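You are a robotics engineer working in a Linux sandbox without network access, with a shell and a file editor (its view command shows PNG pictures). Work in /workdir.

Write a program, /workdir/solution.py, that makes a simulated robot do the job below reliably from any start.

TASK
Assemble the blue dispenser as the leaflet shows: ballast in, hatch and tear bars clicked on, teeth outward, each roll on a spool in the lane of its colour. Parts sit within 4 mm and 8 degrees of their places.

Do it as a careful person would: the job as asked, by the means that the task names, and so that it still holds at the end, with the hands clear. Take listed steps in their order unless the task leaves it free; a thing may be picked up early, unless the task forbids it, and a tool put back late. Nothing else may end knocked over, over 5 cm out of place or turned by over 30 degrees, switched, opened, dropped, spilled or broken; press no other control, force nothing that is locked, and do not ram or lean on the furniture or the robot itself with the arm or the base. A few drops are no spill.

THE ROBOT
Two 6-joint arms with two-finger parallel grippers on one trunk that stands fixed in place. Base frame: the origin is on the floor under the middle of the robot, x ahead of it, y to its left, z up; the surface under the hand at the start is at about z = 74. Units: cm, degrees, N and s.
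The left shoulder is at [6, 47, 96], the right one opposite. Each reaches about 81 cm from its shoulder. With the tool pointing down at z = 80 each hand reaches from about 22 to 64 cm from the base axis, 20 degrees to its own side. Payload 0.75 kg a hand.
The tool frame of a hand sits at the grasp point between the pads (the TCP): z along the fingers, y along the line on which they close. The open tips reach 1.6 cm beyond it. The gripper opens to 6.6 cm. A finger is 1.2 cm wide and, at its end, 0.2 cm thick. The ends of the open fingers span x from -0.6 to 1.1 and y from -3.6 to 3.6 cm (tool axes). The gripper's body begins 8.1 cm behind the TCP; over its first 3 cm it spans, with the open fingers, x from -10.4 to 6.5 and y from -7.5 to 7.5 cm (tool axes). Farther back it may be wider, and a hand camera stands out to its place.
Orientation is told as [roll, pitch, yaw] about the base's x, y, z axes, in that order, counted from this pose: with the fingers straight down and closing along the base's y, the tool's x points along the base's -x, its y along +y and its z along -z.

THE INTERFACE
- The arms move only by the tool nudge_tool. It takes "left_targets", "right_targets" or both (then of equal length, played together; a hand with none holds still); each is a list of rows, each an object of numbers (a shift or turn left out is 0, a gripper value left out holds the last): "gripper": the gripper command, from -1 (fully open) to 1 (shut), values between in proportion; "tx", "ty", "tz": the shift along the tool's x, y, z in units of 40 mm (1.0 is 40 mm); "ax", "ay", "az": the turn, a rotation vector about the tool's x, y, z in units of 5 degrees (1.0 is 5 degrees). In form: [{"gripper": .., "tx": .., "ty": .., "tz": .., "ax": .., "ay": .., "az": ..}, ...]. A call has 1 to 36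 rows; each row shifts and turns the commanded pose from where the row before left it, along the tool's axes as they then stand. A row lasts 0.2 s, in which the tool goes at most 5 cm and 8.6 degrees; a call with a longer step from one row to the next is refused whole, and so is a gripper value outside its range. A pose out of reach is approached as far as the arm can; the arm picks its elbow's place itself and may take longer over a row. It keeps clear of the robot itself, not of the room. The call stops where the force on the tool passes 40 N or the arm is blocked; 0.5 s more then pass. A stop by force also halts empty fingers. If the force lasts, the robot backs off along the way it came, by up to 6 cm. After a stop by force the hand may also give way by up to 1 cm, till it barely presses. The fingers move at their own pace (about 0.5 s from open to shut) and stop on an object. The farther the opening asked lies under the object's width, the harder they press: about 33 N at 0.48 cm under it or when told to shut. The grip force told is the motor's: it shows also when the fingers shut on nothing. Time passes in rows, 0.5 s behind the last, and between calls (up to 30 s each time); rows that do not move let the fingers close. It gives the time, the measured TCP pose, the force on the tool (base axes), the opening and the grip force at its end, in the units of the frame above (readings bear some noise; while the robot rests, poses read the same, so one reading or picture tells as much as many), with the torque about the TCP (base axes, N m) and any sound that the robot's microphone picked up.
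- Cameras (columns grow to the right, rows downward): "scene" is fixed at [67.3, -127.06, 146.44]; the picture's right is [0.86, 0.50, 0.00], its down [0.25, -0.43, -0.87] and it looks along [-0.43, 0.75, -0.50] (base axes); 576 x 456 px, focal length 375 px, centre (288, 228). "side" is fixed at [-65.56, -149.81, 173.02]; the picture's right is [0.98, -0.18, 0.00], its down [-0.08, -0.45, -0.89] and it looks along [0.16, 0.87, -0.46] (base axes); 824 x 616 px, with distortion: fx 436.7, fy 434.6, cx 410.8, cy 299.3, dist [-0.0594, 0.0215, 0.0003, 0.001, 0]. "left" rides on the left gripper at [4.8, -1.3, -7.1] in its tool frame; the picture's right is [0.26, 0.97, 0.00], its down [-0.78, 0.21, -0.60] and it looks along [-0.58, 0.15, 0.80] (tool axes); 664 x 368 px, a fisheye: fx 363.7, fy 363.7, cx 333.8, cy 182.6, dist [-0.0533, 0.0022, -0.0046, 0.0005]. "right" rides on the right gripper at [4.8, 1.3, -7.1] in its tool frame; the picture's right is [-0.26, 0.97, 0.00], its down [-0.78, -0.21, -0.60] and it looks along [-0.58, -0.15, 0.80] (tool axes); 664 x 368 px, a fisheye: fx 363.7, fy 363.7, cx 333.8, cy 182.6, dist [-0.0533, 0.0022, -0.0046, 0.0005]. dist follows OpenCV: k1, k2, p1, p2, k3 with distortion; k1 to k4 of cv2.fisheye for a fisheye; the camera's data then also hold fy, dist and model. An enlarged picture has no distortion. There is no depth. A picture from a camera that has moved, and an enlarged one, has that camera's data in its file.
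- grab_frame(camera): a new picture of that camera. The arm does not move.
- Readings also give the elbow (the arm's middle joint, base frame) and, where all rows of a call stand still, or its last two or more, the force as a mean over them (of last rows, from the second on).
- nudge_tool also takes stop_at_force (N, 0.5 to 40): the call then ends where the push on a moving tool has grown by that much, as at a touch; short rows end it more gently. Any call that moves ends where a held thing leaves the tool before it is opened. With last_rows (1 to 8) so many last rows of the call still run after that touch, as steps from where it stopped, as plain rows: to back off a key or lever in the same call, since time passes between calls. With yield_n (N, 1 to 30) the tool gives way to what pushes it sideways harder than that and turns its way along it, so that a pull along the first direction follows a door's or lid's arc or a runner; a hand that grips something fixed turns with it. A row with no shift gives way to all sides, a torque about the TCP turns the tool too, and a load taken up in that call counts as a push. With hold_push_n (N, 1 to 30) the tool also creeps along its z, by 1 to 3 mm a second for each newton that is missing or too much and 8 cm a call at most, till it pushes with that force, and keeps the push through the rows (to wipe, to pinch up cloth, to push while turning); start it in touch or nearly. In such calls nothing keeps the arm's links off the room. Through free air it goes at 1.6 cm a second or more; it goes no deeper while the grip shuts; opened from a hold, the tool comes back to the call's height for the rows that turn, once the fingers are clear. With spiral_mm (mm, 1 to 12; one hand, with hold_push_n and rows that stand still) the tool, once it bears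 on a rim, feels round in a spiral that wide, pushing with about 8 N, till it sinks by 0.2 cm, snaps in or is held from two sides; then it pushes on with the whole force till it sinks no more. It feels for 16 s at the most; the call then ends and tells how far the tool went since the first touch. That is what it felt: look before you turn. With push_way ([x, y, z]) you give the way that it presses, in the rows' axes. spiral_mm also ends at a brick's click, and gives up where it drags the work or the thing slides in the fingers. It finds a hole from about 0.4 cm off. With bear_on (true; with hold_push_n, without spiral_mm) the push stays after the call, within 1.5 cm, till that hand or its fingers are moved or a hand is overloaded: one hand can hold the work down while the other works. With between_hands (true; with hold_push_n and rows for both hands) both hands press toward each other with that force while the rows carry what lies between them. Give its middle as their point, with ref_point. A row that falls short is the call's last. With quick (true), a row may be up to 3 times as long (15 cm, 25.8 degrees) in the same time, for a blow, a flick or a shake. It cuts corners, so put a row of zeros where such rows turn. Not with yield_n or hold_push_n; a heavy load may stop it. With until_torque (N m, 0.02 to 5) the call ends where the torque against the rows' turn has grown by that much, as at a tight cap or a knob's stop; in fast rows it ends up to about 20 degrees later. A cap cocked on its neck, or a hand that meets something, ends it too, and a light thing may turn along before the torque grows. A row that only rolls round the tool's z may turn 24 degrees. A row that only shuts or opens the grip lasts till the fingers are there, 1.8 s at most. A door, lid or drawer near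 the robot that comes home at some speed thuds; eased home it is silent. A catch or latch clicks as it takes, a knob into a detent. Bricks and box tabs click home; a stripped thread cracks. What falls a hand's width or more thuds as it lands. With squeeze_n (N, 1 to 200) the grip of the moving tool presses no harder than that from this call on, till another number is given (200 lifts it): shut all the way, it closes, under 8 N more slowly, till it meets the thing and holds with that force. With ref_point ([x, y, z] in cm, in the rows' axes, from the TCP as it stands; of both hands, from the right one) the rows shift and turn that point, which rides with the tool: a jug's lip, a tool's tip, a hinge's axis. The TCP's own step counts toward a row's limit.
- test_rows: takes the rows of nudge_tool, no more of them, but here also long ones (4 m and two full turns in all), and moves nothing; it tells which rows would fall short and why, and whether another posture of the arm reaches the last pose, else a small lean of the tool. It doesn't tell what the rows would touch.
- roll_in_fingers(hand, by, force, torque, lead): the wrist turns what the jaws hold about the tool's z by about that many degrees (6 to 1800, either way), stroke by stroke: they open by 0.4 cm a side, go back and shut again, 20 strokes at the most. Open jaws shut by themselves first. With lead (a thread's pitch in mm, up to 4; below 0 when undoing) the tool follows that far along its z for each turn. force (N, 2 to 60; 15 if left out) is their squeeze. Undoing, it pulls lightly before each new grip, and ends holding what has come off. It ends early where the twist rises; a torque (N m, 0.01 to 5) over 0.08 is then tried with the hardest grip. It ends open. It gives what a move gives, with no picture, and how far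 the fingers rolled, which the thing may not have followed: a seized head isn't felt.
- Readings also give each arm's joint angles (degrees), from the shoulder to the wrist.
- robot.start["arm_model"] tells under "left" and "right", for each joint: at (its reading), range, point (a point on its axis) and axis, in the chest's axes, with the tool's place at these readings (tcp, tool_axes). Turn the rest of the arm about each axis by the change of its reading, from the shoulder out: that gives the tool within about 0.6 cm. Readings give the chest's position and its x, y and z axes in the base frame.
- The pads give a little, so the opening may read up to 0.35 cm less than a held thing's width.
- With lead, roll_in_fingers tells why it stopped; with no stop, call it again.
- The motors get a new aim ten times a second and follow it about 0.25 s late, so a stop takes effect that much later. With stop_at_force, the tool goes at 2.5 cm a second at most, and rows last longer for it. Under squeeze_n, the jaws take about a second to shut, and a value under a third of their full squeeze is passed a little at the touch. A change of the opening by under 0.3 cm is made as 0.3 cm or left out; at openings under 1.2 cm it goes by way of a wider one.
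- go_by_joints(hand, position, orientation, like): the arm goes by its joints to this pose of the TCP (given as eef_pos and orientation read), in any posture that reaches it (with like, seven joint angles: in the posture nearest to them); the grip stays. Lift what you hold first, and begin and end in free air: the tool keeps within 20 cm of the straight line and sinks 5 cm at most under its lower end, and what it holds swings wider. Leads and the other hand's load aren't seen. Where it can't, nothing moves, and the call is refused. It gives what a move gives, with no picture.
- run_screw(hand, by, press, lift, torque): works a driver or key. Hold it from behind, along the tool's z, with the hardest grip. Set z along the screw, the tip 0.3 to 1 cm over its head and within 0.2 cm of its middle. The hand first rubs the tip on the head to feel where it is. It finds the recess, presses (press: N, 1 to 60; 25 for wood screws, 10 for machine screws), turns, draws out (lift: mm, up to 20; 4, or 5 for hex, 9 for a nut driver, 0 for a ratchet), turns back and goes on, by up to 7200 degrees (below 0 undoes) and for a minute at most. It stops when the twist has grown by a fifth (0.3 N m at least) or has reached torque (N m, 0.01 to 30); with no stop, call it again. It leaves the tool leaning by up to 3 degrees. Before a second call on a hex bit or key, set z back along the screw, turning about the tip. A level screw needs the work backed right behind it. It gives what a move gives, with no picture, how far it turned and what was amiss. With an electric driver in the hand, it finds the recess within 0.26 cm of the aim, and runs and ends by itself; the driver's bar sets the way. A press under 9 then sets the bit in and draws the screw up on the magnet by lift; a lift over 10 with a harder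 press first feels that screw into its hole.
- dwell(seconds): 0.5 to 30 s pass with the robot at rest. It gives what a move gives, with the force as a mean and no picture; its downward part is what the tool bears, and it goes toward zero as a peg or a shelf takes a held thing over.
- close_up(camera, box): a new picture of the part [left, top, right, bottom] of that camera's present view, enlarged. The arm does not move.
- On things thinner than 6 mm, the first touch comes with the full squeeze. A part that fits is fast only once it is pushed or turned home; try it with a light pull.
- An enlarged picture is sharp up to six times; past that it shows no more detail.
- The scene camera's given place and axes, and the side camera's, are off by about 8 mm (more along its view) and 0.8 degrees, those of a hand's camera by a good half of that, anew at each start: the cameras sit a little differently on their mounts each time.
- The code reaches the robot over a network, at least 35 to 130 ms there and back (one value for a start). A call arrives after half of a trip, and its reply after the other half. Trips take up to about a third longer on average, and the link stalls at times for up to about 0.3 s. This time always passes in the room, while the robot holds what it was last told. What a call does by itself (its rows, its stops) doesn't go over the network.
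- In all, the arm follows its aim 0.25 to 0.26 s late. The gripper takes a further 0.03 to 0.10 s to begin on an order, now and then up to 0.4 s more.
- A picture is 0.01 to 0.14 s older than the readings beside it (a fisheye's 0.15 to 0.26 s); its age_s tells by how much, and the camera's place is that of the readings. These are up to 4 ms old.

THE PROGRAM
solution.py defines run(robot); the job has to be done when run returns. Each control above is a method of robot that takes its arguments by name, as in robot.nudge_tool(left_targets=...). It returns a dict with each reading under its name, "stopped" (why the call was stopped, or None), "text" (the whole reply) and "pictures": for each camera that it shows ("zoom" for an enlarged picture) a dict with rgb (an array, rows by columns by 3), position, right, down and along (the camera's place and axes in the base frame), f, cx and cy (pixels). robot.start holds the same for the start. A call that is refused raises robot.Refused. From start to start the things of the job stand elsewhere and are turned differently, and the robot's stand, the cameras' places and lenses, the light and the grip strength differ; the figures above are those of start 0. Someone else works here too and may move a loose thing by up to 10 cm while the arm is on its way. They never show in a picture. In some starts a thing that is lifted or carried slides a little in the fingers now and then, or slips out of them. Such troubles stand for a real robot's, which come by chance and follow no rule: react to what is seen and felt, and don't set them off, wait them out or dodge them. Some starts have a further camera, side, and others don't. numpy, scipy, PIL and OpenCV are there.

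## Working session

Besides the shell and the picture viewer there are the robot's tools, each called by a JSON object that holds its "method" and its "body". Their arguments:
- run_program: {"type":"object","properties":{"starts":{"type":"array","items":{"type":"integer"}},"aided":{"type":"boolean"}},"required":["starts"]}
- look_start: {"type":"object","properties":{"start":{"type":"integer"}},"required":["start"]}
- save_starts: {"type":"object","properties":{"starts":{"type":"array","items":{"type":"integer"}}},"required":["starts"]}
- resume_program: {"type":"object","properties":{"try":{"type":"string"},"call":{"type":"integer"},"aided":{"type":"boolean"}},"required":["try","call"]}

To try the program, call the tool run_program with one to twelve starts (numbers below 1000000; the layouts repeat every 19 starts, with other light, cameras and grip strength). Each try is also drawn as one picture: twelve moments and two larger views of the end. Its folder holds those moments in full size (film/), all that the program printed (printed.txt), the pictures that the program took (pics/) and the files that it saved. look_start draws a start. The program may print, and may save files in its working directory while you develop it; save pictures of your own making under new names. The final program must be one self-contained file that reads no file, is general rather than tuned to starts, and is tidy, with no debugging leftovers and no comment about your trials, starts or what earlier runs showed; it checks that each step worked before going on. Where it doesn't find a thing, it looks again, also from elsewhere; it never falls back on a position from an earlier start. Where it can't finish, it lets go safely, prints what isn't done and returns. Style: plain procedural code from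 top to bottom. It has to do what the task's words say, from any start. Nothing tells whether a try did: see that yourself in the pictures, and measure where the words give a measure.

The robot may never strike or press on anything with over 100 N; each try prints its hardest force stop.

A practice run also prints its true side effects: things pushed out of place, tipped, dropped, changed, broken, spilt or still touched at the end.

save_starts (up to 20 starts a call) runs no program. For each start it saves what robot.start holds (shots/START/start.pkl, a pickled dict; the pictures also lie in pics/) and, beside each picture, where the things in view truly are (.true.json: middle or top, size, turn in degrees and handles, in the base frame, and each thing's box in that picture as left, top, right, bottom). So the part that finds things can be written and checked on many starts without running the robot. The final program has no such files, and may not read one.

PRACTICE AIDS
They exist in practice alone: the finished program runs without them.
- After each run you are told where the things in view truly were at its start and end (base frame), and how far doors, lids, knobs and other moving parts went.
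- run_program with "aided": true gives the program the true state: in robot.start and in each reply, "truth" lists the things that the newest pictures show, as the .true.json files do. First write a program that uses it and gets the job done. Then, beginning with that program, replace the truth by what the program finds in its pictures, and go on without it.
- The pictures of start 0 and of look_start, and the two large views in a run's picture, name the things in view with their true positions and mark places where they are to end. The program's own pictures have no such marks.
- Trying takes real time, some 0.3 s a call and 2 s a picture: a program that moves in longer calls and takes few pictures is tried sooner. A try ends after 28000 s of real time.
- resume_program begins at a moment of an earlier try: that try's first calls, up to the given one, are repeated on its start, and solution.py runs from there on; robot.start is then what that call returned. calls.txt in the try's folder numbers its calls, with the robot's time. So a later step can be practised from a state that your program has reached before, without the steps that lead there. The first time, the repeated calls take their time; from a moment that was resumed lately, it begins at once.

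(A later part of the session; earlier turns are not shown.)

```bash
cd /workdir && ls && cat lib1.py && cat vis1.py && cat body1.py
```

```text
an1.py
an2.py
an3.py
an3.txt
an4.py
ba1.py
ba2.py
body1.py
body_fit.pkl
cal_obs.pkl
grid.py
kin0.py
lay.py
lib0.py
lib1.py
mont.py
pics
runs
shots
solution.py
start0
v
vis1.py
import numpy as np, cv2, pickle, time
from scipy.spatial.transform import Rotation as Rot
np.set_printoptions(precision=2,suppress=True,linewidth=200)
R0=np.diag([-1.,1.,-1.])
def Rof(o): return Rot.from_euler('xyz',o,degrees=True).as_matrix()@R0
def oof(R): return Rot.from_matrix(R@R0).as_euler('xyz',degrees=True)
def mkT(p=(0,0,0),R=np.eye(3)):
    T=np.eye(4);T[:3,:3]=R;T[:3,3]=p;return T
def rot(ax,d): 
    v=np.zeros(3);v['xyz'.index(ax)]=np.radians(d);return Rot.from_rotvec(v).as_matrix()
def poseT(r,h): return mkT(r[h+'_eef_pos'],Rof(r[h+'_orientation']))
SH={'left':np.array([6,47,96.]),'right':np.array([6,-47,96.])}
SG={'left':np.array([-1,1,1,-1,1,-1.]),'right':np.ones(6)}
LO=np.array([-175,-104,2,-175,-105,-175.]);HI=np.array([175,70,178,175,126,175.])
def joints(r,h): return np.delete(np.array(r[h+'_joint angles']),2)*SG[h]
def fk(h,q,jac=False):
    R=np.eye(3);p=SH[h].copy();A=[];P=[]
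    for ax,a,off in zip('zyyzyz',q,([0,0,0],[5.955,0,30],[0,0,30],[0,0,0],[0,0,19.97],[0,0,0])):
        A.append(R[:,'xyz'.index(ax)]);P.append(p.copy());R=R@rot(ax,a);p=p+R@off
    T=mkT(p,R)
    if jac: return T,np.array([np.r_[np.cross(a,p-o),a] for a,o in zip(A,P)]).T
    return T
def ik(h,T,near=None):
    w=T[:3,3]-19.97*T[:3,2]-SH[h]
    q1=np.degrees(np.arctan2(w[1],w[0]));rr=np.hypot(w[0],w[1]);d=np.hypot(rr,w[2])
    a=np.hypot(5.955,30);off=np.degrees(np.arctan2(5.955,30))
    c=(d*d-a*a-900)/(2*a*30)
    if abs(c)>1: return None
    e=np.degrees(np.arccos(c))
    q2=np.degrees(np.arctan2(rr,w[2])-np.arctan2(30*np.sin(np.radians(e)),a+30*np.cos(np.radians(e))))-off
    q3=e+off
    M=(rot('z',q1)@rot('y',q2+q3)).T@T[:3,:3]
    q5=np.degrees(np.arccos(np.clip(M[2,2],-1,1)));q4=np.degrees(np.arctan2(M[1,2],M[0,2]));q6=np.degrees(np.arctan2(M[2,1],-M[2,0]))
    return np.array([q1,q2,q3,q4,q5,q6])
def project(c,P):
    P=np.atleast_2d(np.array(P,float))-c['position']
    x,y,z=P@c['right'],P@c['down'],P@c['along']
    if c.get('model')=='fisheye':
        rr=np.hypot(x,y)+1e-9; th=np.arctan2(rr,z); k=c['dist']
        d=th*(1+k[0]*th**2+k[1]*th**4+k[2]*th**6+k[3]*th**8)
        return np.c_[c['cx']+c['f']*d*x/rr,c['cy']+c['fy']*d*y/rr]
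    x,y=x/z,y/z
    if c.get('model')=='radial':
        k=c['dist'];r2=x*x+y*y;g=1+k[0]*r2+k[1]*r2**2+k[4]*r2**3
        x,y=x*g+2*k[2]*x*y+k[3]*(r2+2*x*x),y*g+k[2]*(r2+2*y*y)+2*k[3]*x*y
    return np.c_[c['cx']+c['f']*x,c['cy']+c.get('fy',c['f'])*y]
def camT(c): return mkT(c['position'],np.array([c['right'],c['down'],c['along']]).T)
S={}
LOG=[]
def init(robot):
    S['robot']=robot;S['r']=robot.start
    S['cmd']={h:poseT(robot.start,h) for h in SH}
    S['mount']={h:np.linalg.inv(poseT(robot.start,h))@camT(robot.start['pictures'][h]) for h in SH}
def savelog(): pickle.dump(LOG,open('log.pkl','wb'))
def play(h,Ts,grip=None,**kw):
    rows=[];T=S['cmd'][h]
    for Tn in Ts:
        D=np.linalg.inv(T)@Tn;t=D[:3,3]/4;a=Rot.from_matrix(D[:3,:3]).as_rotvec(degrees=True)/5
        row=dict(zip(('tx','ty','tz','ax','ay','az'),map(float,np.r_[t,a])))
        if grip is not None: row['gripper']=float(1-grip/3.3)
        rows.append(row);T=Tn
    r=S['robot'].nudge_tool(**{h+'_targets':rows},**kw)
    S['cmd'][h]=T;S['r']=r
    LOG.append(dict(kind='move',h=h,cmd=T,Ts=Ts,kw=kw,r={k:v for k,v in r.items() if k!='pictures'}))
    return r
def line(A,B,step=4.5,turn=8):
    rv=Rot.from_matrix(A[:3,:3].T@B[:3,:3]).as_rotvec()
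    n=max(1,int(np.ceil(max(np.linalg.norm(A[:3,3]-B[:3,3])/step,np.degrees(np.linalg.norm(rv))/turn))))
    return [mkT(A[:3,3]+(B[:3,3]-A[:3,3])*i/n,A[:3,:3]@Rot.from_rotvec(rv*i/n).as_matrix()) for i in range(1,n+1)]
def jline(h,A,B,step=4.0,turn=7.):
    qa,qb=ik(h,A),ik(h,B)
    for n in range(1,200):
        Ts=[fk(h,qa+(qb-qa)*i/n) for i in range(n+1)]
        if all(np.linalg.norm(a[:3,3]-b[:3,3])<step and np.degrees(Rot.from_matrix(a[:3,:3].T@b[:3,:3]).magnitude())<turn for a,b in zip(Ts,Ts[1:])): return Ts[1:]
def reach(h,T,m=2):
    q=ik(h,T)
    return q is not None and np.all(q>LO+m) and np.all(q<HI-m) and q[2]>20
def go(h,T,grip=None,joint=True,**kw):
    if not reach(h,T): print('UNREACHABLE',h,T[:3,3],oof(T[:3,:3]),ik(h,T)); return None
    Ts=jline(h,S['cmd'][h],T) if joint else line(S['cmd'][h],T)
    for i in range(0,len(Ts),35): r=play(h,Ts[i:i+35]+[Ts[i:i+35][-1]],grip,**kw)
    return r
def handcam(h):
    T=poseT(S['r'],h)@S['mount'][h];c=dict(S['robot'].start['pictures'][h])
    c.update(position=T[:3,3],right=T[:3,0],down=T[:3,1],along=T[:3,2]);return c
def zoom(h,P,half,tag=''):
    c=handcam(h) if h in SH else S['robot'].start['pictures'][h]
    u,v=project(c,P)[0];H,W=c['rgb'].shape[:2]
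    u=np.clip(u,half,W-half);v=np.clip(v,half,H-half)
    box=[int(u-half),int(v-half),int(u+half),int(v+half)]
    z=S['robot'].close_up(camera=h,box=box)
    LOG.append(dict(kind='pic',h=h,tag=tag,cam=z['pictures']['zoom'],box=box,cmd=dict(S['cmd']),r={k:v for k,v in S['r'].items() if k!='pictures'},truth=z.get('truth')))
    return z
def grab(h,tag=''):
    z=S['robot'].grab_frame(camera=h)
    LOG.append(dict(kind='pic',h=h,tag=tag,cam=z['pictures'][h],box=None,cmd=dict(S['cmd']),r={k:v for k,v in S['r'].items() if k!='pictures'},truth=z.get('truth')))
    return z
def lookpose(h,P,dist,o,uv=(0,-0.1)):
    R=Rof(o);Rc=R@S['mount'][h][:3,:3];d=Rc@np.array([uv[0],uv[1],1]);d/=np.linalg.norm(d)
    return mkT(np.array(P)-dist*d-R@S['mount'][h][:3,3],R)
from scipy.spatial import ConvexHull
def box(x0,x1,y0,y1,z0,z1): return [(x,y,z) for x in (x0,x1) for y in (y0,y1) for z in (z0,z1)]
def slab(x0,x1,prof): return [(x,y,z) for x in (x0,x1) for y,z in prof]
def hull(pts):
    pts=np.array(pts,float);eq=ConvexHull(pts).equations
    eq=eq[np.unique(eq.round(4),axis=0,return_index=True)[1]]
    on=np.abs(pts@eq[:,:3].T+eq[:,3])<1e-3
    E=[]
    for i in range(len(pts)):
        for j in range(i):
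            f=np.flatnonzero(on[i]&on[j])
            if len(f)==2 and eq[f[0],:3]@eq[f[1],:3]<0.85: E.append((i,j))
    return eq,E
def make_model(solids,lines=(),step=0.2):
    H=[hull(s) for s in solids];V=[];idx=[];n0=0
    segs=[]
    for s,(eq,E) in zip(solids,H):
        segs+=[(n0+i,n0+j,False) for i,j in E];V+=list(s);n0+=len(s)
    for a,b in lines:
        segs.append((n0,n0+1,True));V+=[a,b];n0+=2
    V=np.array(V,float)
    for i,j,keep in segs:
        n=max(1,int(np.linalg.norm(V[i]-V[j])/step))
        idx+=[(i,j,(k+.5)/n,keep) for k in range(n)]
    idx=np.array(idx);I,J,t=idx[:,0].astype(int),idx[:,1].astype(int),idx[:,2:3]
    P=V[I]*(1-t)+V[J]*t;D=V[J]-V[I];D/=np.linalg.norm(D,axis=1,keepdims=True)
    u=np.cross(D,[0.31,0.57,0.76]);u/=np.linalg.norm(u,axis=1,keepdims=True);w=np.cross(D,u)
    fill=np.zeros(len(P))
    for a in np.arange(24)*np.pi/12:
        Q=P+0.02*(np.cos(a)*u+np.sin(a)*w)
        fill+=np.any([(Q@eq[:,:3].T+eq[:,3]).max(1)<0 for eq,_ in H],axis=0)
    k=((np.abs(fill-12)>1.5)&(fill<22))|(idx[:,3]>0)
    return dict(P=P[k],D=D[k],planes=[h[0] for h in H],I=I[k],J=J[k],t=t[k])
def hidden(planes,P,eye,margin=0.03):
    out=np.zeros(len(P),bool);d=eye-P
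    for eq in planes:
        s=P@eq[:,:3].T+eq[:,3]+margin;v=d@eq[:,:3].T
        with np.errstate(divide='ignore',invalid='ignore'): t=-s/v
        out|=np.where(v<0,t,0).max(1).clip(0)<np.where(v>=0,t,1).min(1).clip(None,1)
    return out
def proj(c,Q):
    return project(dict(c,position=np.zeros(3),right=np.array([1.,0,0]),down=np.array([0,1.,0]),along=np.array([0,0,1.])),Q)
def app(T,P): return np.asarray(P)@T[:3,:3].T+T[:3,3]
def expm(x): return mkT(x[:3],Rot.from_rotvec(x[3:6]).as_matrix())
def visible(m,c,T):
    eye=np.linalg.inv(T)[:3,3];Q=app(T,m['P']);uv=proj(c,Q);H,W=c['rgb'].shape[:2]
    k=np.flatnonzero((Q[:,2]>1)&(uv[:,0]>3)&(uv[:,0]<W-4)&(uv[:,1]>3)&(uv[:,1]<H-4))
    return k[~hidden(m['planes'],m['P'][k],eye)]
def prep(c):
    if 'img' not in c: c['img']=cv2.GaussianBlur(np.sqrt(c['rgb'].astype(np.float32)+10),(0,0),0.8)
    return c['img']
def measure(c,T,P,D,R):
    img=prep(c);Q=app(T,P);uv=proj(c,Q);t=proj(c,app(T,P+0.01*D))-uv;t/=np.linalg.norm(t,axis=1,keepdims=True)+1e-9
    n=np.c_[-t[:,1],t[:,0]];s=np.arange(-R-2,R+3)
    prof=0
    for a in (-2,-1,0,1,2):
        X=(uv+a*t)[:,None]+s[None,:,None]*n[:,None]
        prof=prof+cv2.remap(img,X[...,0].astype(np.float32),X[...,1].astype(np.float32),cv2.INTER_LINEAR,borderMode=cv2.BORDER_REPLICATE)/5
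    g=np.linalg.norm(prof[:,2:]-prof[:,:-2],axis=2)
    a,b,d=g[:,:-2],g[:,1:-1],g[:,2:]
    peak=(b>=a)&(b>d)&(b>0.15)
    off=s[2:-2]+0.5*(a-d)/np.minimum(a-2*b+d,-1e-6)
    sc=np.where(peak,np.minimum(b,0.8)*np.exp(-0.5*(s[2:-2]/(0.6*R))**2),0)
    j=sc.argmax(1);i=np.arange(len(j))
    return uv,n,np.where(peak[i,j],off[i,j],0),np.where(peak[i,j],np.minimum(b[i,j],0.8)/0.8,0)
def fit(m,c,T,Rs=(12,8,6,4,3,3)):
    for R in Rs:
        k=visible(m,c,T);P=m['P'][k];uv,n,off,w=measure(c,T,P,m['D'][k],R)
        tgt=uv+n*off[:,None]
        for it in range(3):
            uv=proj(c,app(T,P));e=((tgt-uv)*n).sum(1)
            Jm=np.array([((proj(c,app(T@expm(1e-4*d),P))-uv)*n).sum(1)/1e-4 for d in np.eye(6)]).T
            ww=w/(1+(e/(0.25*R))**2)**2
            T=T@expm(np.linalg.solve(Jm.T@(Jm*ww[:,None])+1e-3*np.eye(6),Jm.T@(ww*e)))
    return T,k,tgt,n,w,e
def draw(m,c,T,s=2,col=(0,0,255),img=None):
    a=img if img is not None else cv2.resize((255*(c['rgb'][...,::-1]/255.)**0.8).astype(np.uint8),None,fx=s,fy=s,interpolation=cv2.INTER_CUBIC)
    k=visible(m,c,T)
    for u,v in (proj(c,app(T,m['P'][k]))+.5)*s-.5: cv2.circle(a,(int(round(u)),int(round(v))),1,col,-1)
    return a
def coarse(m,c,T,R=40):
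    img=prep(c);gx=cv2.Sobel(img,cv2.CV_32F,1,0)/4;gy=cv2.Sobel(img,cv2.CV_32F,0,1)/4
    maps=[]
    for a in np.arange(8)*np.pi/8:
        al=np.linalg.norm(gx*np.cos(a)+gy*np.sin(a),axis=2);ac=np.linalg.norm(-gx*np.sin(a)+gy*np.cos(a),axis=2)
        maps.append(cv2.GaussianBlur(np.clip(al-1.5*ac,0,.5).astype(np.float32),(0,0),2.))
    maps=np.pad(np.array(maps),((0,0),(R,R),(R,R)))
    k=visible(m,c,T);k=k[::max(1,len(k)//600)];uv=proj(c,app(T,m['P'][k]));t=proj(c,app(T,m['P'][k]+.01*m['D'][k]))-uv
    b=np.round((np.arctan2(t[:,0],-t[:,1])%np.pi)/(np.pi/8)).astype(int)%8
    sc=sum(maps[bb,v:v+2*R+1,u:u+2*R+1] for bb,(u,v) in zip(b,uv.round().astype(int)))
    dv,du=np.array(np.unravel_index(sc.argmax(),sc.shape))-R
    z=app(T,m['P'][k])[:,2].mean()
    return mkT([du*z/c['f'],dv*z/c['f'],0])@T
def edge_maps(c,shrink):
    key=('maps',shrink)
    if key not in c:
        img=cv2.resize(prep(c),None,fx=1/shrink,fy=1/shrink,interpolation=cv2.INTER_AREA)
        gx=cv2.Sobel(img,cv2.CV_32F,1,0)/4;gy=cv2.Sobel(img,cv2.CV_32F,0,1)/4
        maps=[]
        for a in np.arange(8)*np.pi/8:
            ca,sa=np.float32(np.cos(a)),np.float32(np.sin(a))
            al=np.linalg.norm(gx*ca+gy*sa,axis=2);ac=np.linalg.norm(gy*ca-gx*sa,axis=2)
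            r=np.clip(al-1.5*ac-0.1,0,.6)/.6
            maps.append(cv2.GaussianBlur(r,(0,0),1.2)-cv2.GaussianBlur(r,(0,0),6))
        c[key]=np.array(maps)
    return c[key]
def search(m,c,Ts,R,shrink=3,npt=300):
    R=int(R/shrink);maps=np.pad(edge_maps(c,shrink),((0,0),(R+1,R+1),(R+1,R+1)));out=[]
    k=np.random.default_rng(0).permutation(len(m['P']))[:int(npt*2.5)]
    ms=dict(m,P=m['P'][k],D=m['D'][k])
    for T in Ts:
        k=visible(ms,c,T)
        if len(k)<10: continue
        P=ms['P'][k];uv=proj(c,app(T,P));t=proj(c,app(T,P+.01*ms['D'][k]))-uv
        b=np.round((np.arctan2(t[:,0],-t[:,1])%np.pi)/(np.pi/8)).astype(int)%8
        sc=sum(maps[bb,v:v+2*R+1,u:u+2*R+1] for bb,(u,v) in zip(b,((uv+.5)/shrink+.5).round().astype(int)))
        dv,du=(np.array(np.unravel_index(sc.argmax(),sc.shape))-R)*shrink
        mid=app(T,P).mean(0);a=mid/np.linalg.norm(mid);bb=mid+np.array([du,dv,0])*mid[2]/c['f'];bb/=np.linalg.norm(bb)
        out.append((sc.max()/len(k),mkT(R=Rot.from_rotvec(np.cross(a,bb)).as_matrix())@T))
    return sorted(out,key=lambda a:-a[0])
def turned(T,deg,mid=(0,0,0),scale=1):
    p=app(T,mid);Rm=Rot.from_rotvec(p/np.linalg.norm(p)*np.radians(deg)).as_matrix()
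    return mkT(p*(scale-1),Rm)@T
def locate(m,c,T,R=70,angles=(-6,-4,-2,0,2,4,6),scales=(.96,1,1.04),top=2,mid=(0,0,4)):
    best=None
    for sc,T0 in search(m,c,[turned(T,a,mid,s) for a in angles for s in scales],R)[:top]:
        f=fit(m,c,T0,(14,10,10,7,7,5,5,3,3));q=np.mean(f[4]*(np.abs(f[5])<1))
        if best is None or q>best[0]: best=(q,f[0])
    return best
PAR=dict(h=3.8,yb=-2.4,px=5.04,py0=-6.89,py1=-3.9,pz=1.0,P=5.63,lx=1.5,ly0=-3.19,ly1=-2.53,ttx=1.75,tty0=-10.46,tty1=-8.62,tz=6.96,tby1=-8.06,rx=1.1,ry0=-9.83,ry1=-9.27,rz=7.45,a=1.75,b=2.45,s0=3.32,s1=4.2,sz=6.5,nz=8.3,m0=2.6,m1=4.85,fx=1.66,fz0=0.88,fz1=2.74,
 w0=4.5,y1=-0.75,z1=6.7,y2=1.1,z2=8.55,y3=6.3,z3=8.8,y4=8.85,z4=7.3,z5=4.15,top=9.3,W=8.9,L=10.75)
def body(p):
    g=type('o',(),p);W,L,h=g.W,g.L,g.h
    S=[box(-W,W,-L,L,0,g.pz),box(-W,W,-L,g.py0,g.pz,h),box(-W,W,g.py1,g.yb,g.pz,h),box(-W,-g.px,g.py0,g.py1,g.pz,h),box(g.px,W,g.py0,g.py1,g.pz,h)]
    front=[(g.yb,g.pz),(g.yb,g.w0),(g.y1,g.z1),(g.y2,g.z2),(g.m0,g.top)];back=[(g.m1,g.top),(g.y3,g.z3),(g.y4,g.z4),(L,g.z5),(L,g.pz)]
    lines=[]
    for x in (-g.P,0,g.P):
        S.append(slab(x-g.ttx,x+g.ttx,[(-L,h),(g.tty0,g.tz),(g.tty1,g.tz),(g.tby1,h)]))
        S.append(box(x-g.rx,x+g.rx,g.ry0,g.ry1,g.tz,g.rz))
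        for s in (-1,1):
            S.append(slab(x+s*g.a,x+s*g.b,front+[(g.s0,g.nz),(g.s0,g.pz)]))
            S.append(slab(x+s*g.a,x+s*g.b,back+[(g.s1,g.pz),(g.s1,g.nz)]))
            S.append(box(x+s*g.a,x+s*g.b,g.s0,g.s1,g.pz,g.sz))
        for q in ([(x-g.lx,g.ly0,h),(x+g.lx,g.ly0,h),(x+g.lx,g.ly1,h),(x-g.lx,g.ly1,h)],[(x-g.fx,-L,g.fz0),(x+g.fx,-L,g.fz0),(x+g.fx,-L,g.fz1),(x-g.fx,-L,g.fz1)]):
            lines+=[(q[i-1],q[i]) for i in range(4)]
    for x0,x1 in ((-W,-g.P-g.b),(-g.P+g.b,-g.b),(g.b,g.P-g.b),(g.P+g.b,W)): S.append(slab(x0,x1,front+back))
    return S,lines
PAR.update({'h': 3.79, 'yb': -2.37, 'px': 5.03, 'py0': -6.88, 'py1': -3.84, 'pz': 1.02, 'P': 5.61, 'lx': 1.51, 'ly0': -3.19, 'ly1': -2.45, 'ttx': 1.79, 'tty0': -10.46, 'tty1': -8.58, 'tz': 6.99, 'tby1': -7.99, 'rx': 1.07, 'ry0': -9.8, 'ry1': -9.25, 'rz': 7.55, 'a': 1.75, 'b': 2.45, 's0': 3.3, 's1': 4.23, 'sz': 6.52, 'nz': 8.1, 'm0': 2.67, 'm1': 4.85, 'fx': 1.63, 'fz0': 0.95, 'fz1': 2.8, 'w0': 4.55, 'y1': -0.7, 'z1': 6.71, 'y2': 1.13, 'z2': 8.55, 'y3': 6.38, 'z3': 8.88, 'y4': 8.94, 'z4': 7.36, 'z5': 4.02, 'top': 9.13, 'W': 8.9, 'L': 10.75})
```

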